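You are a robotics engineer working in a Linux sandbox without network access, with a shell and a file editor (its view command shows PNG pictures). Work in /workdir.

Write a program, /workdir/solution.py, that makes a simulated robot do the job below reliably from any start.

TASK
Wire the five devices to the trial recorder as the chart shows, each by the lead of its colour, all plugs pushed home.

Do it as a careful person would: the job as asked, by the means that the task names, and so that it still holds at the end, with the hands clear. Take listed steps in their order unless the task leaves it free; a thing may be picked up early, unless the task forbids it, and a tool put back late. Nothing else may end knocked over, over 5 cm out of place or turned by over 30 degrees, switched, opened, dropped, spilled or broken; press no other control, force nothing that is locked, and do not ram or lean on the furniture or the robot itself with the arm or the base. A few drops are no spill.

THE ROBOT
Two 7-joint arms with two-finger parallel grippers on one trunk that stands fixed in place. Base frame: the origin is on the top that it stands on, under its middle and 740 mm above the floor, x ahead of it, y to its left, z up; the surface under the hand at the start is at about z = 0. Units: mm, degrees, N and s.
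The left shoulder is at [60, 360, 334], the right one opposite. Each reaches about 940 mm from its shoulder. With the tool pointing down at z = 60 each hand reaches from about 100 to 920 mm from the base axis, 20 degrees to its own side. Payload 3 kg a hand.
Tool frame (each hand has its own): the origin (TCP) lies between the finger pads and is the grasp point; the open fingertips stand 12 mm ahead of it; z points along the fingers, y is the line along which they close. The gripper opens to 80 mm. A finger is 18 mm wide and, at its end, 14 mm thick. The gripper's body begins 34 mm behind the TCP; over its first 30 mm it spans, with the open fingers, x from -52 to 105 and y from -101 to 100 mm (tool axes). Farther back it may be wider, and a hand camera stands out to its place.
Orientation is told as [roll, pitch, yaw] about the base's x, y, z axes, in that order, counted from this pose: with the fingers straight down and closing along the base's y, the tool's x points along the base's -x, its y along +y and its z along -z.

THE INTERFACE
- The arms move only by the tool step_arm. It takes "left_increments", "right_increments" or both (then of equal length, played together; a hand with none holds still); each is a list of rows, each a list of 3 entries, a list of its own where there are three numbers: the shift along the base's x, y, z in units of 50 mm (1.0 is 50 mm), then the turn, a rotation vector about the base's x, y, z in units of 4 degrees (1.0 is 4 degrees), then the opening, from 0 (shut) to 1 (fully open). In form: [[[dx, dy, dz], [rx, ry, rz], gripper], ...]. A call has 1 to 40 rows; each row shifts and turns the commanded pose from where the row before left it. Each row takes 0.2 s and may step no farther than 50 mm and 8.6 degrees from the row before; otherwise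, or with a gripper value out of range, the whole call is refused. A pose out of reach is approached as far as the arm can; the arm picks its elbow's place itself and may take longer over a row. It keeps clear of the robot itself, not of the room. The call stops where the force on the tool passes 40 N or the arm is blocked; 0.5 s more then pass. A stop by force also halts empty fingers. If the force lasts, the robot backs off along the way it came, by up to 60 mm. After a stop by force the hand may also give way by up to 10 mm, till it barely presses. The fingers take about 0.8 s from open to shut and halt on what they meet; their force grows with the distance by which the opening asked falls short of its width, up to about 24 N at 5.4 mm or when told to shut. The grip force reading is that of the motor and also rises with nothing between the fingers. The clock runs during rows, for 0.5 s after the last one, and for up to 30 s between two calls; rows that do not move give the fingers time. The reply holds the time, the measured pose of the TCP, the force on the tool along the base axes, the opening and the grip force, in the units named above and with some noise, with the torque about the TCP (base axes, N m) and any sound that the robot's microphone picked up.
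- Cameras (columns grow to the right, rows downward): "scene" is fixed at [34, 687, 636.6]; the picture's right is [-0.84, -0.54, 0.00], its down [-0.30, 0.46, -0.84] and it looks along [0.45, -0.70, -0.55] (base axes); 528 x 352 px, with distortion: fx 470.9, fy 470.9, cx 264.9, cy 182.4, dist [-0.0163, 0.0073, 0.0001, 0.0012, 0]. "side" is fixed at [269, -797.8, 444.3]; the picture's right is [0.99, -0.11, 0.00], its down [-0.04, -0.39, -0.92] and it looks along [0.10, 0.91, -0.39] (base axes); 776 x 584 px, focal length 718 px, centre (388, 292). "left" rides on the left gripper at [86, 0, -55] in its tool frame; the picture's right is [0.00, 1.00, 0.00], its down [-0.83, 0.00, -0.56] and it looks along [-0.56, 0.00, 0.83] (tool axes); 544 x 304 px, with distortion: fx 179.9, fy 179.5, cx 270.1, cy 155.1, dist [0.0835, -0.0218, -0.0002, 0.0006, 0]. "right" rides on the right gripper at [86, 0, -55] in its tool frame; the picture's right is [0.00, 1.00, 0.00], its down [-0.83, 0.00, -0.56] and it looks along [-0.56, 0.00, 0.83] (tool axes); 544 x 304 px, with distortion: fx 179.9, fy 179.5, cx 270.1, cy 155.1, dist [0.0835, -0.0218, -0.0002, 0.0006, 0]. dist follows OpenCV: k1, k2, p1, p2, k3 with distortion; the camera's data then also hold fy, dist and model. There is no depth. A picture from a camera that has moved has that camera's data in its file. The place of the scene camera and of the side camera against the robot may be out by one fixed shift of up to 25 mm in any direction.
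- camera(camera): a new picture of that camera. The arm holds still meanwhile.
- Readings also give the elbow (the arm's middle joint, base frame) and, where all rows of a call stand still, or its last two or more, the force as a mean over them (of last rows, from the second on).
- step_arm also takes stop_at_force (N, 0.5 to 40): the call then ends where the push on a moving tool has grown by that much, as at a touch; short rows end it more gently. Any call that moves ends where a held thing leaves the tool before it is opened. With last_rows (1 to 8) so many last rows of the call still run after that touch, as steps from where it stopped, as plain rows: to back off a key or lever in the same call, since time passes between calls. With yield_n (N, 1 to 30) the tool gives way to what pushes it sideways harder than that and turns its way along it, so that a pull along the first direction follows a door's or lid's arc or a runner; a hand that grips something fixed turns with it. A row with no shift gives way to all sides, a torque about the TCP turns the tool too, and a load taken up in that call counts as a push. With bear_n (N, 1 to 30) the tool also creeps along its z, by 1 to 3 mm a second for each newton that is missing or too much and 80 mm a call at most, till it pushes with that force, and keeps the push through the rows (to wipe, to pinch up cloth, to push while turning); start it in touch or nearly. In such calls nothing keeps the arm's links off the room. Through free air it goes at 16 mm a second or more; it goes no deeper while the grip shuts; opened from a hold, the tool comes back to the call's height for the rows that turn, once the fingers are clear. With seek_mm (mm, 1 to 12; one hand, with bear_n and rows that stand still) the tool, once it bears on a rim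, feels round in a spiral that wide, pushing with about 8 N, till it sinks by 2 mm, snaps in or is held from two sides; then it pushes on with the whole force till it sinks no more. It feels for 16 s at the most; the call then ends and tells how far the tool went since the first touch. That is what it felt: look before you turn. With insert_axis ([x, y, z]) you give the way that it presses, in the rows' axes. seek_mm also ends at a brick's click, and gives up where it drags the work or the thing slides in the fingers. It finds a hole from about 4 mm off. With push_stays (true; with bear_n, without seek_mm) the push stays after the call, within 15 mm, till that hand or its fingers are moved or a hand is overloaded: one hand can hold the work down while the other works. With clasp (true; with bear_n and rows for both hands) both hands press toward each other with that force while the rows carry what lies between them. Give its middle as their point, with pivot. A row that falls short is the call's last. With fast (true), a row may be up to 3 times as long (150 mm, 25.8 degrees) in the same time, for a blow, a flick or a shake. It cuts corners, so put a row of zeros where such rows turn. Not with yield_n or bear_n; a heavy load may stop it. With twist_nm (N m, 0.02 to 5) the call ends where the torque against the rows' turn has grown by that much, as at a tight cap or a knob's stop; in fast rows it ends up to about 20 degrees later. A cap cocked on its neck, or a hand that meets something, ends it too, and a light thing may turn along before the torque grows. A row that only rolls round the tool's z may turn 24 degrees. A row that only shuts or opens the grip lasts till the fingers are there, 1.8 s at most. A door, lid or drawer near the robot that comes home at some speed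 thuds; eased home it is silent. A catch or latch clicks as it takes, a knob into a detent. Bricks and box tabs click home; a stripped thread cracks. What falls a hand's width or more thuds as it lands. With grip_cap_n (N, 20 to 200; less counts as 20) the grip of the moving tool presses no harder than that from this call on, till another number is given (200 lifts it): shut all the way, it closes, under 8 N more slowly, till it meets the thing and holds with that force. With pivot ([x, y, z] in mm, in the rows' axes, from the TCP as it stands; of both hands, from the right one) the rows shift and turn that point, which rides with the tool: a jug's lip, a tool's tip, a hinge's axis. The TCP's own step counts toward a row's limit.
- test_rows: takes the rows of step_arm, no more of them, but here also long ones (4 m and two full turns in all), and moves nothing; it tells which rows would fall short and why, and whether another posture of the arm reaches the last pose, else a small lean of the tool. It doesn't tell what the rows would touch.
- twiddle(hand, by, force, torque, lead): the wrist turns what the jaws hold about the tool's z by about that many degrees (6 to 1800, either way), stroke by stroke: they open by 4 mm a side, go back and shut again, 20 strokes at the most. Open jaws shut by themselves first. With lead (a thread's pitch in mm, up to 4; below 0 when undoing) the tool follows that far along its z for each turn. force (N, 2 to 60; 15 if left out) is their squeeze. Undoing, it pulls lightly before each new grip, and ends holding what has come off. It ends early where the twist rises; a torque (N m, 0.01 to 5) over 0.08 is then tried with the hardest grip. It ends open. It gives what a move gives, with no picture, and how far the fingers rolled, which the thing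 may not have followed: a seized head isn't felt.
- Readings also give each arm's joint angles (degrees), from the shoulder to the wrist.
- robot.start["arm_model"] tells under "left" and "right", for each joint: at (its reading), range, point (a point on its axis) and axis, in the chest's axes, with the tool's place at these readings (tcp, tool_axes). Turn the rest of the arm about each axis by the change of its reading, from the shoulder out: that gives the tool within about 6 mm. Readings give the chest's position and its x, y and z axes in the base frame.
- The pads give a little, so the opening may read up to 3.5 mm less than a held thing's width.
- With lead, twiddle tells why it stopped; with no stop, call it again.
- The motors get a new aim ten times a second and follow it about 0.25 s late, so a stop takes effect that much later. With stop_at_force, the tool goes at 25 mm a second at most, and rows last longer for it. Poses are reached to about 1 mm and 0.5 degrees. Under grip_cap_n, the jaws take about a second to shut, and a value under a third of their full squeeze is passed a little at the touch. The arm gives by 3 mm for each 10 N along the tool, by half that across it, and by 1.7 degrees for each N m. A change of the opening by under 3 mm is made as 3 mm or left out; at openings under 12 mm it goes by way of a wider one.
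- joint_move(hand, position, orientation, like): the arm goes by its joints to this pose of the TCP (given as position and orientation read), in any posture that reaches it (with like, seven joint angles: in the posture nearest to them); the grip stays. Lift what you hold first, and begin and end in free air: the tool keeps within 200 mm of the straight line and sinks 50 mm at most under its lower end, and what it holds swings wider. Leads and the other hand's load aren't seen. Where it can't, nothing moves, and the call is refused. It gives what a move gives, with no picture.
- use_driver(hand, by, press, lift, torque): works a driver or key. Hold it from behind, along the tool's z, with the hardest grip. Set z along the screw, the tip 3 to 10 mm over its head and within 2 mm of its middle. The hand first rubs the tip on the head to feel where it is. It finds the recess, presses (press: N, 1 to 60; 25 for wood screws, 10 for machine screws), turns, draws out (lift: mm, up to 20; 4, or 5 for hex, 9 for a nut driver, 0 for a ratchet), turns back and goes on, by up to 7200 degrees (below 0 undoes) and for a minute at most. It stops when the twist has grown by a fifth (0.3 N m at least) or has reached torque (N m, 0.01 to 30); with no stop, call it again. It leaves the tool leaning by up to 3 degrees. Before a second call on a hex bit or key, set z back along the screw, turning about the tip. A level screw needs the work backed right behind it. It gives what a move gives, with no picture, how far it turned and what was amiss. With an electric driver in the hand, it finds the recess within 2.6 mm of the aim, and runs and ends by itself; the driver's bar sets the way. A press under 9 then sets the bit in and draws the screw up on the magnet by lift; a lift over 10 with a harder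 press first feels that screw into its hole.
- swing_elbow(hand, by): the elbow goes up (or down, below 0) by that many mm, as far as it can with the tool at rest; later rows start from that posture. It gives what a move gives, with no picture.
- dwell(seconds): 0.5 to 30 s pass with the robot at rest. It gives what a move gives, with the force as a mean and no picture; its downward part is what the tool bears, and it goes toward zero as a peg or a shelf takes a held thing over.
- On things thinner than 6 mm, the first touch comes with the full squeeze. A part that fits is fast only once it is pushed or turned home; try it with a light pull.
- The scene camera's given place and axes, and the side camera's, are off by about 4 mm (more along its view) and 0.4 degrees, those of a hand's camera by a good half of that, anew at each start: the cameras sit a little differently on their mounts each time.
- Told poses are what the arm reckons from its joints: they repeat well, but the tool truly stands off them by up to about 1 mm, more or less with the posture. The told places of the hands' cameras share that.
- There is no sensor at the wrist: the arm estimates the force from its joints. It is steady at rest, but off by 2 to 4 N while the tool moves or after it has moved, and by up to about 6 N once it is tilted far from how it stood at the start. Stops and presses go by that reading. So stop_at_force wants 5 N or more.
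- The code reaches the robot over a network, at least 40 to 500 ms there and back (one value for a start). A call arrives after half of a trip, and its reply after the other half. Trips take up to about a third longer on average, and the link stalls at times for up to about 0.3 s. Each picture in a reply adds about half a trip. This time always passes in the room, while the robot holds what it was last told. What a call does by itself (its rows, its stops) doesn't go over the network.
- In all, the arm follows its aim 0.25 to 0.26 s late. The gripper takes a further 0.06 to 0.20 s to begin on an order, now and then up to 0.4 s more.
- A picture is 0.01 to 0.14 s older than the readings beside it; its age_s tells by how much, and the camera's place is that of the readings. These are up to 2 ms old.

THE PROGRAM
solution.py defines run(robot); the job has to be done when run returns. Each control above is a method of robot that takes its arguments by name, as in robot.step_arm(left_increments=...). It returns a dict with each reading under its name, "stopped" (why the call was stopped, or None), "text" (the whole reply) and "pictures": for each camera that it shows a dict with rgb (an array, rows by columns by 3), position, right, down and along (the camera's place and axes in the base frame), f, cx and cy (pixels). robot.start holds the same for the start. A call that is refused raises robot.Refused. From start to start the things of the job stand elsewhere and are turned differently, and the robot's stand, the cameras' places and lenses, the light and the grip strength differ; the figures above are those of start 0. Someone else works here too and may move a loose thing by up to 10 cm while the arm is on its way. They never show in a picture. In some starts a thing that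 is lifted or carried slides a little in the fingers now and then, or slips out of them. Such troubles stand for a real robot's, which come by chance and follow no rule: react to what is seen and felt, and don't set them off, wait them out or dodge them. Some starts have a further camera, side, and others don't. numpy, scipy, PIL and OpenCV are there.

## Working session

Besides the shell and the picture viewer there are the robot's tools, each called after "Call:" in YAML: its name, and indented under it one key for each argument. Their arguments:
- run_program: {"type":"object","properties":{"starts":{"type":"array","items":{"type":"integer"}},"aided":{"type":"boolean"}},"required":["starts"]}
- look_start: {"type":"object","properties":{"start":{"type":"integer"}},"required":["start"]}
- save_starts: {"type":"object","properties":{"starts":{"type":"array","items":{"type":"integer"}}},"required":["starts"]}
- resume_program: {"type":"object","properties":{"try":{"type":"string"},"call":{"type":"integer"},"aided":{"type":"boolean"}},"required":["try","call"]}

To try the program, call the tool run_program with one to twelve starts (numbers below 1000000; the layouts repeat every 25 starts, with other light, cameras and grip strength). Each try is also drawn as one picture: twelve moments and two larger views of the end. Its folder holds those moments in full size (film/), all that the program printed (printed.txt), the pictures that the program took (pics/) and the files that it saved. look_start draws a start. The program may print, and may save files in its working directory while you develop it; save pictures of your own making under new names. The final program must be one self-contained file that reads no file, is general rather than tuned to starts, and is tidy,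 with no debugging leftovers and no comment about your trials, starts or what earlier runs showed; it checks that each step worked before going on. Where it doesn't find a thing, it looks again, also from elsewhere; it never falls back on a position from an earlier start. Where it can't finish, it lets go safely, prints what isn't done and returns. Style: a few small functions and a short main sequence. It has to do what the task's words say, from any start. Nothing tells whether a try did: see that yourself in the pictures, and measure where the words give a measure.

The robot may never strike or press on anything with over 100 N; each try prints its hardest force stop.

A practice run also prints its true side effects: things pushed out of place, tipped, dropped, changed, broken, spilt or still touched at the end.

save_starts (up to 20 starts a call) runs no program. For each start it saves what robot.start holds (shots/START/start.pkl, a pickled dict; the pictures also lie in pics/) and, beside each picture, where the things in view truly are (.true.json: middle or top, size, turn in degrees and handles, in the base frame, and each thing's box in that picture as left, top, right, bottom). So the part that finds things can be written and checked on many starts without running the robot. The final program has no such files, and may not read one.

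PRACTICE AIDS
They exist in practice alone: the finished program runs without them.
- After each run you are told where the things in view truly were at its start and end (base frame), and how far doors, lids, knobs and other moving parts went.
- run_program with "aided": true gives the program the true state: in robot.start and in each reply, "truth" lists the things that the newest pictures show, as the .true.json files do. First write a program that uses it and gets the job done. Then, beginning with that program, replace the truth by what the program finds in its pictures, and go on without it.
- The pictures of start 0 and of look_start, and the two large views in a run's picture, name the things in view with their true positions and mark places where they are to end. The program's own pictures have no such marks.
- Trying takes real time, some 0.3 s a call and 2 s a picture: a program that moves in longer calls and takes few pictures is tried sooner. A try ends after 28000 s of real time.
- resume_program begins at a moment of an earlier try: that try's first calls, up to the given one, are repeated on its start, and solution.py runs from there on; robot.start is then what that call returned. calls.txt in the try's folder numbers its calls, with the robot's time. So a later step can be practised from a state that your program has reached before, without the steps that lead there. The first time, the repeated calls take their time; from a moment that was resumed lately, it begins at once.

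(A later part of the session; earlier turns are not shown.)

```bash
cd /workdir && cat p2.py
```

```text
# ---------------------------------------------------------------- moving

class Hand:
    """One arm with its gripper and its camera."""

    def __init__(self, robot, side):
        self.robot, self.side, self.sign = robot, side, 1 if side == "left" else -1
        self.reply, self.opening, self.camera = robot.start, 80.0, CAMERA_AT

    def read(self, name):
        return np.array(self.reply[f"{self.side}_{name}"], float)

    @property
    def at(self):
        return self.read("position")

    @property
    def axes(self):
        return Rotation.from_euler("xyz", self.read("orientation"), degrees=True).as_matrix() @ DOWN

    def play(self, steps, **options):
        """Runs these (shift, turn) steps and tells whether nothing stopped them."""
        rows = [[(shift / 50).tolist(), (turn / 4).tolist(), self.opening / 80] for shift, turn in steps]
        for first in range(0, len(rows), 40):
            self.reply = self.robot.step_arm(**{f"{self.side}_increments": rows[first:first + 40]}, **options)
            if self.reply["stopped"]:
                return False
        return True

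    def go(self, *poses, step=45, **options):
        steps, at, axes = [], self.at, self.axes
        for pose in poses:
            shift, turn = pose.at - at, Rotation.from_matrix(pose.axes @ axes.T).as_rotvec(degrees=True)
            count = int(max(np.linalg.norm(shift) / step, np.linalg.norm(turn) / 8)) + 1
            steps += [(shift / count, turn / count)] * count + [STILL]
            at, axes = pose
        return self.play(steps + [STILL], **options)

    def shift(self, by, **options):
        return self.play([(np.array(by, float), np.zeros(3)), STILL, STILL], **options)

    def set_opening(self, opening):
        self.opening = float(opening)
        self.play([STILL] * 3)

    def place(self, picture, at, axes):
        return View(picture, at + axes @ self.camera, CAMERA_AXES @ axes.T)

    def shoot(self):
        return self.robot.camera(camera=self.side)["pictures"][self.side], self.at, self.axes

    def look(self):
        return self.place(*self.shoot())

    def rise(self, x, y, z=280, lean=-20):
        """Goes to a place high over the table with the arm in its usual posture."""
        self.go(Pose(np.array([x, self.sign * y, z], float), attitude(0, lean)))
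        if abs(self.read("joint angles")[[2, 4]]).max() > 70:
            try:
                self.reply = self.robot.joint_move(hand=self.side, position=[x, self.sign * y, z], orientation=[0, -lean, 0],
                                                   like=self.robot.start[f"{self.side}_joint angles"])
            except self.robot.Refused:
                return
            self.play([STILL] * 2)

    def strain(self, pose):
        """A cost for poses too near the shoulder, too far from it or far to its side."""
        span = np.linalg.norm(pose.at - 207 * pose.axes[:, 2] - [60, 360 * self.sign, 334])
        return max(0, 320 - span, 3 * (span - 760)) + 0.05 * abs(pose.at[1] - 360 * self.sign)


def hand_points(opening):
    """Points all over the gripper, in the tool's axes."""
    side = opening / 2
    finger = np.r_[sheet([-9, 0, 9], [side, side + 14], [12, 0, -12]).reshape(-1, 3),
                   sheet([-9, 9], side + 30, [-14, -22]).reshape(-1, 3)]
    return np.r_[finger, finger * [1, -1, 1], GRIPPER_BODY]


GRIPPER_BODY = np.concatenate([sheet(*axes).reshape(-1, 3) for axes in (
    ([-25, 25], np.linspace(-102, 102, 11), [-34, -64, -94]), ([-52, -38], [-20, 0, 20], [-34, -52, -70, -88, -104]),
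    ([70, 105], [-25, 25], [-50, -80]), ([-45, 45], [-45, 0, 45], [-130, -180]))])


def clearance(points, boxes):
    """The least distance of these points from boxes given by middle, axes and half size."""
    middles, axes, halves = boxes
    inside = np.einsum("bij,pbj->pbi", axes, points[:, None] - middles)
    return (abs(inside) - halves).max(2).min()


# ---------------------------------------------------------------- the state of the job

class Bench:
    """The row of sockets, which of them hold a plug, and the plugs that still lie loose."""

    def __init__(self, row):
        self.row, self.filled, self.loose, self.views, self.cords = row, set(), [], [], {}
        self.home = {}      # for each plug that snapped in: how far out it looked just after
        self.tried = []     # the grasps that have not led to a plug in a socket

    def mouth(self, socket):
        return self.row + [0, socket.along, SOCKET_HEIGHT]

    def seat(self, socket):
        return self.mouth(socket) - [BODY / 2, 0, 0]

    def free(self, colour):
        return [s for s in SOCKETS if CHART[s.label] == colour and s not in self.filled]

    def others(self, plug):
        return [other for other in self.loose if other.colour != plug.colour or np.linalg.norm(other.at - plug.at) > 12]

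    def obstacles(self, plug):
        boxes = [(box.mean(0) + self.row, np.eye(3), np.ptp(box, axis=0) / 2) for box in FITTINGS]
        boxes += [(self.mouth(s) - [22, 0, 0], np.eye(3), [22, 10, 8]) for s in self.filled]
        boxes += [(other.at, turned(other.yaw), np.array([BODY, *KIND[other.colour][:2]]) / 2) for other in self.others(plug)]
        return [np.array(part) for part in zip(*boxes)]

    def visible(self, view):
        """The pixels in which a loose plug could show."""
        hidden = view.cover([corners(*box) for box in FITTINGS[:4] + self.row])
        for socket in self.filled:
            hidden |= view.cover(solids(CHART[socket.label], self.seat(socket), 0)[:2], 2)
        hidden[FINGER_ROW:] = True
        return ~hidden

    def standing_out(self, view, socket):
        """How far the socket's plug stands out of it, or None if no plug shows there."""
        seat, outs = self.seat(socket), np.arange(-6, 22, 0.5)
        draw = comparison(view, np.ones(view.rgb.shape[:2], bool), CHART[socket.label], seat)
        fits = [agreement(*draw(seat - [out, 0, 0], 0)) for out in outs]
        return outs[np.argmax(fits)] if max(fits) > 0.68 else None

    def update(self, views):
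        for socket in list(self.filled):
            view = min(views, key=lambda v: np.linalg.norm(v.at - self.seat(socket)))
            out = self.standing_out(view, socket)
            if out is None:
                self.filled.remove(socket)
            if socket in self.home and self.home[socket] is None:
                self.home[socket] = out
            if socket in self.home and (out is None or out > self.home[socket] + 2):
                del self.home[socket]
        self.loose = []
        for colour in KIND:
            seen = [plug for view in views if self.free(colour) for plug in find_plugs(view, self.visible(view), colour)]
            seen.sort(key=lambda plug: np.linalg.norm(plug.view.at - plug.at) / 500 - plug.fit)
            apart = [a for i, a in enumerate(seen) if all(np.linalg.norm(a.at - b.at) > 17 for b in seen[:i])]
            self.loose += apart[:len(self.free(colour))]
        self.views = views
        self.map_cords(views)

    def map_cords(self, views):
        """For each lead, a map of where its cord lies or hangs, as far as all these views agree."""
        heights = np.arange(3, 34, 6)
        votes = {colour: np.full((len(heights), *TABLE.shape[:2]), np.nan, np.float32) for colour in KIND}
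        for view in views:
            visible, close = self.visible(view), view.at[2] < 200
            grow = 5 if close else 2
            plugs = view.cover([solid for plug in self.loose for solid in solids(*plug[:3])], grow)
            places = [view.project(TABLE + height * UP).astype(np.float32) for height in heights]
            for colour, mask in view.masks.items():
                seen = 2 * cv2.medianBlur(mask, 5) - 0.7 if close else mask * (2.5 if colour == "black" else 6) - 0.3
                seen = cv2.dilate(seen.clip(0, 1), np.ones((3, 3) if close else (2, 2)))
                own = view.cover([solid for plug in self.loose if plug.colour == colour for solid in solids(*plug[:3])], grow)
                seen[~visible | own | plugs & ((seen < 0.5) | (colour == "black"))] = np.nan
                for layer, uv in zip(votes[colour], places):
                    np.fmin(layer, cv2.remap(seen, uv, None, cv2.INTER_NEAREST, borderValue=np.nan), out=layer)
        self.cords = {colour: np.nan_to_num(layers[:1 if len(self.free(colour)) == 2 else None]).max(0)
                      for colour, layers in votes.items()}

    def clutter(self, plug, with_own_cord):
        """A map of what else there is on the table."""
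        chart = np.max([cord for colour, cord in self.cords.items() if with_own_cord or colour != plug.colour], 0)
        for other in self.others(plug):
            for solid in solids(*other[:3]):
                cells = (solid[:, 1::-1] - TABLE[0, 0, 1::-1]) / 2
                cv2.fillConvexPoly(chart, cv2.convexHull(cells.round().astype(np.int32)), 1)
        return chart


# ---------------------------------------------------------------- choosing what to do

def under(bench, place, socket):
    """Whether a plug that lies here is out of reach once this socket holds a plug."""
    return place[0] > bench.row[0] - 80 and abs(place[1] - bench.mouth(socket)[1]) < 38


def on_table(chart, points):
    """The values of a map of the table under these points."""
    cells = (points[..., :2] - TABLE[0, 0, :2]) / 2
    return map_coordinates(chart, np.moveaxis(cells, -1, 0), order=1)


def pinch(between, yaw, lean):
    """The pose whose fingers close on this point with their tips just off the table."""
    height = 12 * np.cos(np.radians(lean)) + 9 * np.sin(np.radians(lean)) + min(1.5, between[2] / 4)
    axes = attitude(yaw, lean)
    return Pose(between + axes[:, 2] * (height - between[2]) / axes[2, 2], axes)


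def lane(bench, pose, height=75):
    """The pose raised and drawn back to where the hand can move along the row and turn."""
    x = bench.row[0] - 66 - min(70, abs(np.degrees(np.arctan2(-pose.axes[0, 1], pose.axes[1, 1]))))
    return Pose(np.array([min(pose.at[0], x), pose.at[1], height]), pose.axes)


def handles(plug):
    """Where a plug can be held: the point, the heading and width there, the distance from the
    body's front, and the hand's turns against that heading and its leans that will do."""
    for hold in (16, 21, 26):
        skews = (0, -12, 12) if hold > 16 else (0, -12, 12, -28, 28, 180)
        yield plug.at - (hold - BODY / 2) * heading(plug.yaw), plug.yaw, KIND[plug.colour].width, hold, skews, (10, 16, 22, 27)
    for at, yaw, hold in trace_cord(plug):
        yield at, yaw, CORD, hold, (0, -25, 25, -50, 50, 180), (6,)


def grasps(bench, plug, hands):
    """All ways to take this plug that keep the hand clear of everything rigid, each with a cost."""
    boxes = bench.obstacles(plug)
    for between, along, width, hold, skews, leans in handles(plug):
        crowded = bench.clutter(plug, width != CORD)
        for skew, lean, spare in product(skews, leans, (7, 14)):
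            yaw, slant = wrap(along + skew), abs(np.sin(np.radians(skew)))
            pose, opening = pinch(between, yaw, lean), max(13, width + spare + 34 * slant)
            if abs(yaw) > 100:
                continue
            points = hand_points(opening) @ pose.axes.T + pose.at
            above = points + 20 * UP
            room = clearance(np.r_[points, above, above + (lane(bench, pose).at - pose.at - 20 * UP) / 2], boxes)
            if room < 2:
                continue
            across = np.linspace(width / 2, opening / 2 + 14, 12)
            swept = sheet(np.linspace(-11, 11, 9), np.r_[across, -across], 10) @ pose.axes.T + pose.at
            crowd = on_table(crowded, swept).mean()
            cost = 700 * np.tanh(crowd / 0.12) + 250 * slant + 12 * max(0, 7 - room) + 2 * lean + 2 * hold - 3 * spare
            cost += max(0, abs(yaw) - 45) + 200 * (skew == 180)
            cost += sum(25 * (old.plug.colour == plug.colour) + 250 * (np.linalg.norm(old.pose.at - pose.at) < 6) for old in bench.tried)
            for hand in hands:
                yield Grasp(cost + hand.strain(pose), hand, plug, pose, skew, lean, hold, width, opening, crowd, None)


def seated_pose(bench, grasp, socket):
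    """Where the hand stands when the plug that it took is home in this socket."""
    rise = grasp.pose.at[2] - grasp.plug.at[2]
    back = grasp.hold + rise * np.tan(np.radians(grasp.lean))
    return Pose(bench.mouth(socket) + [-back, 0, rise], attitude(0, grasp.lean))


def socket_cost(bench, plug, socket):
    """The cost of burying other plugs under this one or its cord, and of dragging the other end along."""
    way = bench.seat(socket) - plug.at
    ends = [bench.mouth(s) - [60, 0, 0] for s in SOCKETS if s.label == socket.label]
    bend = np.mean(ends, 0) - [np.sqrt(190 ** 2 - (np.ptp(ends, axis=0)[1] / 2) ** 2) - 20, 0, 0]
    cord = np.linspace(bench.mouth(socket) - [60, 0, 0], bend, 12)
    cost = 0
    for other in bench.others(plug):
        cost += 900 * under(bench, other.at, socket)
        if other.colour == plug.colour:
            dragged = other.at + 0.7 * way
            cost += 0.5 * np.linalg.norm(way) + 250 * any(under(bench, dragged, s) for s in bench.filled | {socket})
        else:
            cost += 100 * (np.linalg.norm((cord - other.at)[:, :2], axis=1).min() < 45)
    return cost


def choices(bench, plug, hands):
    """The grasps with a socket to go to, and those with none that only lay the plug elsewhere."""
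    ways = list(grasps(bench, plug, hands))
    clean = [way for way in ways if way.skew != 180 and way.width != CORD and way.crowd < 0.03]
    direct = []
    for socket in bench.free(plug.colour):
        cost = socket_cost(bench, plug, socket)
        direct += [way._replace(cost=way.cost + cost + way.hand.strain(seated_pose(bench, way, socket)), socket=socket)
                   for way in clean if way.lean >= socket.lean and way.hold >= socket.hold]
    useless = bool(direct) and plug.at[0] < bench.row[0] - 80
    return direct + [way._replace(cost=way.cost + 500 + 500 * useless) for way in ways]


def choose(bench, plugs, hands):
    return min((way for plug in plugs for way in choices(bench, plug, hands)), default=None, key=lambda way: way.cost)


def free_spot(bench, plug):
    """A bare place near the plug, well away from the row, to lay it on."""
    sockets = np.mean([bench.mouth(s) for s in bench.free(plug.colour)], 0)
    cost = 3000 * cv2.GaussianBlur(bench.clutter(plug, False), (0, 0), 9) + np.linalg.norm(TABLE - plug.at, axis=2)
    cost += 8 * np.maximum(0, TABLE[..., 0] - bench.row[0] + 115) + 0.5 * np.linalg.norm(TABLE - sockets, axis=2)
    return TABLE[np.unravel_index(cost.argmin(), cost.shape)]


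def way_out(bench, grasp):
    """How to draw the plug out from under cords and seated plugs before it is lifted."""
    plug, reach = grasp.plug, BODY / 2 + KIND[grasp.plug.colour].tip
    ahead = plug.at + np.linspace(0, reach, 12)[:, None] * heading(plug.yaw)
    covered = on_table(bench.clutter(plug, False), ahead).max() > 0.5 or any(under(bench, ahead[-1], s) for s in bench.filled)
    back = 0 if grasp.skew == 180 else reach + 5 if covered else 8
    return Pose(grasp.pose.at - back * np.r_[grasp.pose.axes[1, 1], -grasp.pose.axes[0, 1], 0] + 8 * UP, grasp.pose.axes)
```

```bash
cd /workdir && cat p3.py dev.py mk.sh sm.py dv.py rp.py
```

```text
# ---------------------------------------------------------------- handling one plug

def aim(bench, grasp):
    """Hovers over the plug and corrects the grasp from a close look; None if the plug isn't there."""
    hand, plug = grasp.hand, grasp.plug
    hand.opening = grasp.opening
    hand.go(lane(bench, grasp.pose, 150))
    for _ in range(3):
        hand.go(lane(bench, grasp.pose))
        view = hand.look()
        seen = fit_plug(view, bench.visible(view), plug.colour, grasp.plug.at)
        if seen.fit < 0.75 or np.linalg.norm(seen.at - plug.at) > 12:
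            return None
        bench.loose = bench.others(plug) + [seen]
        bench.map_cords(bench.views + [view])
        hovered, grasp = grasp, choose(bench, [seen], [hand])
        if grasp is None or abs(wrap(seen.yaw - hovered.plug.yaw)) < 20:
            return grasp
    return None


def take(bench, grasp):
    """Takes the plug and lifts it. Gives the grasp as it came out, or None with the hand empty."""
    hand, pose = grasp.hand, grasp.pose
    hand.opening = grasp.opening
    hand.go(lane(bench, pose), Pose(pose.at + 20 * UP, pose.axes), step=25)
    hand.go(pose, step=8, stop_at_force=12)
    if np.linalg.norm(hand.at - pose.at) < 4:
        hand.set_opening(0)
        excess = hand.read("grip_width") - grasp.width
        if hand.read("grip_width") > 1.2 and -3 < excess < 5:
            grasp = grasp._replace(pose=Pose(hand.at, pose.axes), socket=grasp.socket if excess < 0.2 else None)
            out = way_out(bench, grasp)
            if hand.go(out, lane(bench, out, 70 if grasp.socket else 45), step=20, **GENTLY):
                return grasp
            hand.go(pose, step=10, **GENTLY)
    let_go(bench, hand, grasp.opening)
    return None


def let_go(bench, hand, opening):
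    hand.set_opening(opening)
    here = Pose(hand.at, hand.axes)
    hand.go(Pose(here.at + [-6, 0, 22], here.axes), lane(bench, here), step=25)


def lay(bench, grasp, spot):
    """Lays the plug down on this spot, turned toward the row as far as the wrist allows."""
    hand, flip = grasp.hand, 180 * (grasp.skew == 180)
    yaw = -80 * np.sign(grasp.plug.yaw) if flip else 0
    between = spot - min(grasp.hold - BODY / 2, 100) * heading(yaw + flip) + min(grasp.width / 2, grasp.plug.at[2]) * UP
    pose = pinch(between, yaw, grasp.lean)
    if not hand.go(lane(bench, pose, max(hand.at[2], 45)), step=20, **GENTLY):
        pose = Pose(np.r_[(0.8 * hand.at + 0.2 * grasp.pose.at)[:2], pose.at[2]], hand.axes)
    hand.go(pose, step=10, **GENTLY)
    let_go(bench, hand, grasp.width + 10)


def push(hand, limit):
    """Pushes toward the row in small steps, giving way sideways; True once the plug snaps."""
    while "snap" not in hand.reply.get("heard", ""):
        force = hand.read("ft_force")
        if force[0] < -28 or hand.at[0] > limit or not hand.shift([2.5, *(0.2 * force[1:])]):
            return False
    return True


def plug_in(bench, grasp):
    """Carries the plug to its socket, feels it in and pushes; False if it is still in the hand."""
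    hand, socket, kind = grasp.hand, grasp.socket, KIND[grasp.plug.colour]
    seated = seated_pose(bench, grasp, socket)
    ready = Pose(seated.at - [kind.tip + 6, 0, 0], seated.axes)
    if not hand.go(lane(bench, ready), step=20, **GENTLY) or hand.read("grip_width") < kind.width - 4:
        return False
    hand.go(lane(bench, ready, ready.at[2]), ready, step=20)
    hand.go(ready)
    in_hand_picture(bench, grasp)
    hand.play([STILL] * 2, bear_n=14, seek_mm=5, insert_axis=[1, 0, 0])
    engaged = hand.at[0] > seated.at[0] - kind.tip + 2.5 and np.linalg.norm((hand.at - seated.at)[1:]) < 4.5
    snapped = push(hand, seated.at[0] + 7) if engaged else "snap" in hand.reply.get("heard", "")
    hand.shift([0.3 * min(hand.read("ft_force")[0], 0), 0, 0])
    if not (engaged or snapped):
        hand.go(Pose(ready.at - [4, 0, 0], ready.axes), lane(bench, ready), step=15)
        return False
    bench.filled.add(socket)
    if snapped:
        bench.home[socket] = None
    let_go(bench, hand, kind.width + 12)
    return True


def in_hand_picture(bench, grasp):
    return grasp.hand.look()


def press_home(bench, hands, socket):
    """Pushes a plug that sits in its socket from behind, the fingers on either side of its sleeve."""
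    axes = attitude(0, 22)
    stop = Pose(bench.mouth(socket) + [-44, 0, 6], axes)
    hand = min(hands, key=lambda h: h.strain(stop))
    behind = Pose(stop.at - [KIND[CHART[socket.label]].tip / 2 + 6, 0, 0], axes)
    make_way(hands, hand)
    hand.opening = 24
    hand.go(lane(bench, behind, 150), lane(bench, behind), behind, step=25)
    hand.set_opening(10)
    hand.go(stop, step=5, stop_at_force=6)
    if push(hand, stop.at[0] + 4) or abs(hand.at[0] - stop.at[0]) < 2:
        bench.home[socket] = None
    hand.go(behind, step=10)
    let_go(bench, hand, 24)


# ---------------------------------------------------------------- the main sequence

def make_way(hands, busy):
    for hand in hands:
        if hand is not busy:
            hand.rise(410, 440, 300)


def look_for_row(hands):
    """Calibrates the cameras on pictures taken along the row, and finds the row in them."""
    shots = {hand: [] for hand in hands}
    for x, z in ((430, 125), (400, 140), (370, 125)):
        for hand in hands:
            make_way(hands, hand)
            hand.rise(x - 30, 330)
            shots[hand].append(hand.shoot())
            for y in (330, 190, 50):
                hand.rise(x, y, z, 5)
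                shots[hand].append(hand.shoot())
            hand.camera = CAMERA_AT + camera_offset([shot[0] for shot in shots[hand]])
        row = find_row([hand.place(*shot) for hand in hands for shot in shots[hand][-3:]])
        if row is not None:
            return row
    return None


def survey(bench, hands, x=410, y=190):
    for hand in sorted(hands, key=lambda h: h.at[2]):
        hand.opening = 80.0
        hand.rise(x, y)
    bench.update([hand.look() for hand in hands])


def handle(bench, hands, grasp):
    """Plugs the chosen plug in, or else lays it where it can be taken better."""
    make_way(hands, grasp.hand)
    aimed = aim(bench, grasp)
    bench.tried.append(aimed or grasp)
    held = aimed and take(bench, aimed)
    if held and held.socket and plug_in(bench, held):
        bench.tried = [old for old in bench.tried if old.plug.colour != held.plug.colour]
    elif held:
        lay(bench, held, free_spot(bench, held.plug))


def run(robot):
    hands = [Hand(robot, "left"), Hand(robot, "right")]
    row = look_for_row(hands)
    if row is None:
        print("Not done: the sockets were not found, so nothing is wired.")
        return
    bench = Bench(row)
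    for _ in range(24):
        survey(bench, hands)
        if len(bench.home) == len(SOCKETS):
            break
        for socket in bench.filled - set(bench.home):
            press_home(bench, hands, socket)
            break
        else:
            grasp = choose(bench, bench.loose, hands)
            if grasp is None:
                break
            handle(bench, hands, grasp)
    for socket in SOCKETS:
        if socket not in bench.home:
            print(f"Not done: the {CHART[socket.label]} plug is not home in the {socket.unit}'s {socket.label} socket.")


# ---- development hooks
import pickle as _pk, time as _time
_LOG = open("dev.txt", "w"); _EV = []; _N = [0]
def _say(*a): print(*a, file=_LOG, flush=True)
def _f(v): return "(" + ",".join("%.1f" % x for x in v) + ")"
def _g(g):
    if g is None: return "None"
    return "%s %s %s yaw%.0f fit%.2f skew%d lean%d hold%d op%.0f crowd%.2f cost%.0f -> %s" % (g.hand.side, g.plug.colour, _f(g.plug.at[:2]), g.plug.yaw, g.plug.fit, g.skew, g.lean, g.hold, g.opening, g.crowd, g.cost, g.socket and g.socket.unit[:3] + g.socket.label)
def _wrap(name, after):
    f = globals()[name]
    def w(*a, **k):
        r = f(*a, **k); after(r, *a); return r
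    globals()[name] = w
_play = Hand.play
def _p(self, steps, **o):
    ok = _play(self, steps, **o); r = self.reply; _N[0] += 1
    if not ok or "heard" in r or len(steps) == 3 and steps[0][0].any():
        _say("   .t%.0f" % r["t"], _f(self.at), "F", _f(self.read("ft_force")), "w", self.read("grip_width"), r.get("heard", ""), (r["stopped"] or "")[:70])
    return ok
Hand.play = _p
_shoot = Hand.shoot
def _s(self):
    r = _shoot(self); _EV.append(("shot", self.side, r, self.camera)); return r
Hand.shoot = _s
def _sv(r, b, *a):
    _say("SURVEY pic%d t%.0f" % (len(_EV) - 2, a[0][0].reply["t"]), "home", len(b.home), "filled", len(b.filled), " ".join("%s(%.0f,%.0f,%.0f)" % (p.colour[:3], *p.at[:2], p.yaw) for p in b.loose))
    _say("  out", *sorted(_OUT)); _OUT.clear()
    _ST.append((len(_EV) - 2, b.row, [SOCKETS.index(s) for s in b.filled], [SOCKETS.index(s) for s in b.home]))
_ST = []
_wrap("survey", _sv)
_wrap("look_for_row", lambda r, h: _say("ROW", r, [_f(CAMERA_AXES @ (x.camera - CAMERA_AT)) for x in h]))
_wrap("aim", lambda r, b, g: (_say(" plan", _g(g)), _say(" aim pic%d" % (len(_EV) - 1), _g(r))))
_wrap("take", lambda r, b, g: _say(" take", r and (r.socket is not None), g.hand.read("grip_width")))
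_wrap("plug_in", lambda r, b, g: _say(" plug_in", r, "seated at", _f(seated_pose(b, g, g.socket).at), "HOME" if g.socket in b.home else "NOT HOME"))
_wrap("lay", lambda r, b, g, s: _say(" LAY", _f(s)))
_wrap("press_home", lambda r, b, h, s: _say(" PRESS", s.unit, s.label, s in b.home))
_wrap("in_hand_picture", lambda r, b, g: (_say(" inhand pic%d" % (len(_EV) - 1)), _IH.append(dict(pic=len(_EV) - 1, colour=g.plug.colour, lean=g.lean, hold=g.hold, seated=tuple(seated_pose(b, g, g.socket)), mouth=b.mouth(g.socket)))))
_wrap("push", lambda r, h, l: _IH and _IH[-1].setdefault("end", (r, h.at)))
_IH = []
_st = Bench.standing_out
def _sto(self, v, s):
    r = _st(self, v, s); _OUT.append("%s%s:%s" % (s.unit[0], s.label[:3], r)); return r
Bench.standing_out = _sto
_OUT = []
_so = Hand.set_opening
def _o(self, o):
    _so(self, o)
    if o == 0: _say("   grip", _f(self.at), "w", self.read("grip_width"), "F", _f(self.read("ft_force")))
Hand.set_opening = _o
_run = run
def run(robot):
    t = _time.time()
    try: _run(robot)
    finally:
        _pk.dump((_EV, _ST, _IH), open("dev.pkl", "wb")); print("cycles", len(_ST), "calls", _N[0], "real %.0f" % (_time.time() - t))
#!/bin/bash
cd /workdir; cat p1.py p2.py p3.py > prog.py
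if [ "$1" = final ]; then cp prog.py solution.py; else cat prog.py dev.py > solution.py; fi
python -c "import prog"
import sys,re,glob
def summary(d,skip_ok=True):
    out=[];cur=None
    for l in open(d+'/dev.txt'):
        l=l.rstrip()
        if l.startswith('ROW'): out.append(['ROW '+re.sub(r'\s+',' ',l[4:])[:100]]); continue
        if l.startswith('SURVEY'):
            m=l.split(); cur=['p%s h%s/%s'%(m[1][3:],m[4],m[6])]; out.append(cur); continue
        if cur is None: continue
        if l.startswith(' plan'): plan=l.split()
        elif l.startswith(' aim'):
            m=l.split()
            if m[2]=='None': cur.append('AIMFAIL '+' '.join([plan[1][0],plan[2][:3],re.sub(r'\.\d','',plan[3]),plan[4],plan[8]]))
            else: cur.append(' '.join([m[2][0],m[3][:3],re.sub(r'\.\d','',m[4]),m[5].replace('yaw','y'),m[7].replace('skew','s'),m[8].replace('lean','l'),m[9].replace('hold','h'),m[11].replace('crowd0','c'),m[-1]]))
        elif l.startswith('   grip'): cur.append('w'+l.split()[3])
        elif l.startswith(' take'):
            if l.split()[1]=='None': cur.append('NOTAKE')
        elif l.startswith(' plug_in'): cur.append('ok' if l.endswith(') HOME') else 'NOSNAP' if 'True' in l else 'NOTIN')
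        elif l.startswith(' LAY'): cur.append('lay'+re.sub(r'\.\d|,0.0','',l.split()[1]))
        elif l.startswith(' PRESS'): cur.append(l.strip())
        elif l.startswith(' *'): cur.append(l.strip())
        elif l.startswith('   .t'):
            if 'pop' in l: cur.append('POP')
            if 'thud' in l: cur.append('THUD')
            if 'stopped' in l and 'sank' not in l: cur.append('!'+l.split('): ')[-1][:14].replace(' ','_')+re.sub(r'\.\d','',l.split()[1]))
    return out
if __name__=='__main__':
  for a in sys.argv[1:]:
    for d in sorted(glob.glob('runs/'+a),key=lambda d:int(re.findall(r'\d+',d)[-1])):
        print('==',d); n=0; line=''
        for c in summary(d):
            if len(c)==4 and c[-1]=='ok': line+=' '+c[1].split()[-1]; continue
            if line: print('  ok:'+line); line=''
            print(' '.join(c))
        if line: print('  ok:'+line)
import sys,pickle,glob,cv2,numpy as np
from mont import mont
def run_dir(k): return sorted(glob.glob('runs/'+k+'*' if '_' not in k else 'runs/'+k))[-1]
def shots(k): return pickle.load(open(run_dir(k)+'/dev.pkl','rb'))
if __name__=='__main__':
    EV,ST=shots(sys.argv[1])[:2]; sel=eval(sys.argv[2]); sc=float(sys.argv[3]) if len(sys.argv)>3 else 1.5; cols=int(sys.argv[4]) if len(sys.argv)>4 else 3
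    mont([EV[i][2][0]['rgb'][:235,92:452][::-1,::-1,::-1] for i in sel],'v/a.png',cols,sc,list(sel))
# replay a survey offline:  python rp.py 012_start0 pic
from prog import *
import prog,sys,time
from dv import shots
from mont import mont
class R: start={}
hands=[Hand(R,'left'),Hand(R,'right')]
def view(e): 
    pic,at,axes=e[2]; return View(pic,at+axes@e[3],CAMERA_AXES@axes.T)
def state(run,k):
    EV,ST=shots(run)[:2]; st=[s for s in ST if s[0]<=k][-1]
    b=Bench(st[1]); b.filled={SOCKETS[i] for i in st[2]}; b.home={SOCKETS[i]:None for i in st[3]}
    V=[view(e) for e in EV[st[0]:st[0]+2]]; b.update(V); return b,V,EV
def g_(g): return g and "%s %s (%.0f,%.0f) yaw%.0f skew%d lean%d hold%d op%.0f crowd%.2f cost%.0f -> %s" % (g.hand.side, g.plug.colour, *g.plug.at[:2], g.plug.yaw, g.skew, g.lean, g.hold, g.opening, g.crowd, g.cost, g.socket and g.socket.unit[:3] + g.socket.label)
def draw(v,b,gs,plugs,spots=(),S=3):
    im=cv2.resize(v.rgb[:,:,::-1],None,fx=S,fy=S,interpolation=cv2.INTER_CUBIC)
    P=lambda p:((v.project(p)+.5)*S).astype(np.int32)
    for p in plugs:
        for s in solids(*p[:3])[:2]: cv2.polylines(im,[cv2.convexHull(P(s))],True,(0,255,255),1)
        for at,y,_ in trace_cord(p): cv2.circle(im,tuple(map(int,P(at))),2,(255,255,255),-1)
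    for g in gs:
        if g:
            for sg in (1,-1):
                q=np.array([[-9,g.opening/2*sg,12],[9,g.opening/2*sg,12],[9,(g.opening/2+14)*sg,12],[-9,(g.opening/2+14)*sg,12]])@g.pose.axes.T+g.pose.at
                cv2.polylines(im,[P(q)],True,(255,0,255),2)
    for s in spots: cv2.drawMarker(im,tuple(map(int,P(s))),(0,0,0),0,14,2)
    return im[:235*S,92*S:452*S][::-1,::-1]
def cmap(b,y):
    im=np.full((*TABLE.shape[:2],3),255.)
    for c,col in dict(green=(0,200,0),blue=(255,0,0),orange=(0,160,255),red=(0,0,255),black=(0,0,0)).items():
        m=b.cords[c][...,None]; im=im*(1-m)+m*np.array(col)
    j=int(np.clip((y+560)/2,135,425)); return cv2.resize(im[10:186,j-135:j+135][::-1,::-1].astype(np.uint8),None,fx=4,fy=4,interpolation=0)
if __name__=='__main__':
    ims=[]
    for a in sys.argv[1:]:
        run,k=a.split(':'); k=int(k); b,V,EV=state(run,k); t=time.time()
        if EV[k][2][1][2]<200:
            v=view(EV[k]); c=EV[k][2][1]; p=min(b.loose,key=lambda p:np.linalg.norm((p.at-c)[:2])); p=fit_plug(v,b.visible(v),p.colour,p.at); b.loose=b.others(p)+[p]; b.map_cords(V+[v]); g=choose(b,[p],hands)
            print(a,p.fit,g_(g)); ims.append(draw(v,b,[g],[p])); ims.append(cmap(b,p.at[1])); continue
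        gs=[choose(b,[p],hands) for p in b.loose]
        print(a,'%.1fs'%(time.time()-t),'home',{s.unit[0]+s.label:o for s,o in b.home.items()})
        for g in gs: print('   ',g_(g))
        v=view(EV[k]); ims.append(draw(v,b,gs,b.loose,[free_spot(b,g.plug) for g in gs if g and not g.socket])); ims.append(cmap(b,v.at[1]))
    mont(ims,'v/a.png',4 if len(ims)>6 else 2,0.45 if len(ims)>6 else 0.7)
```

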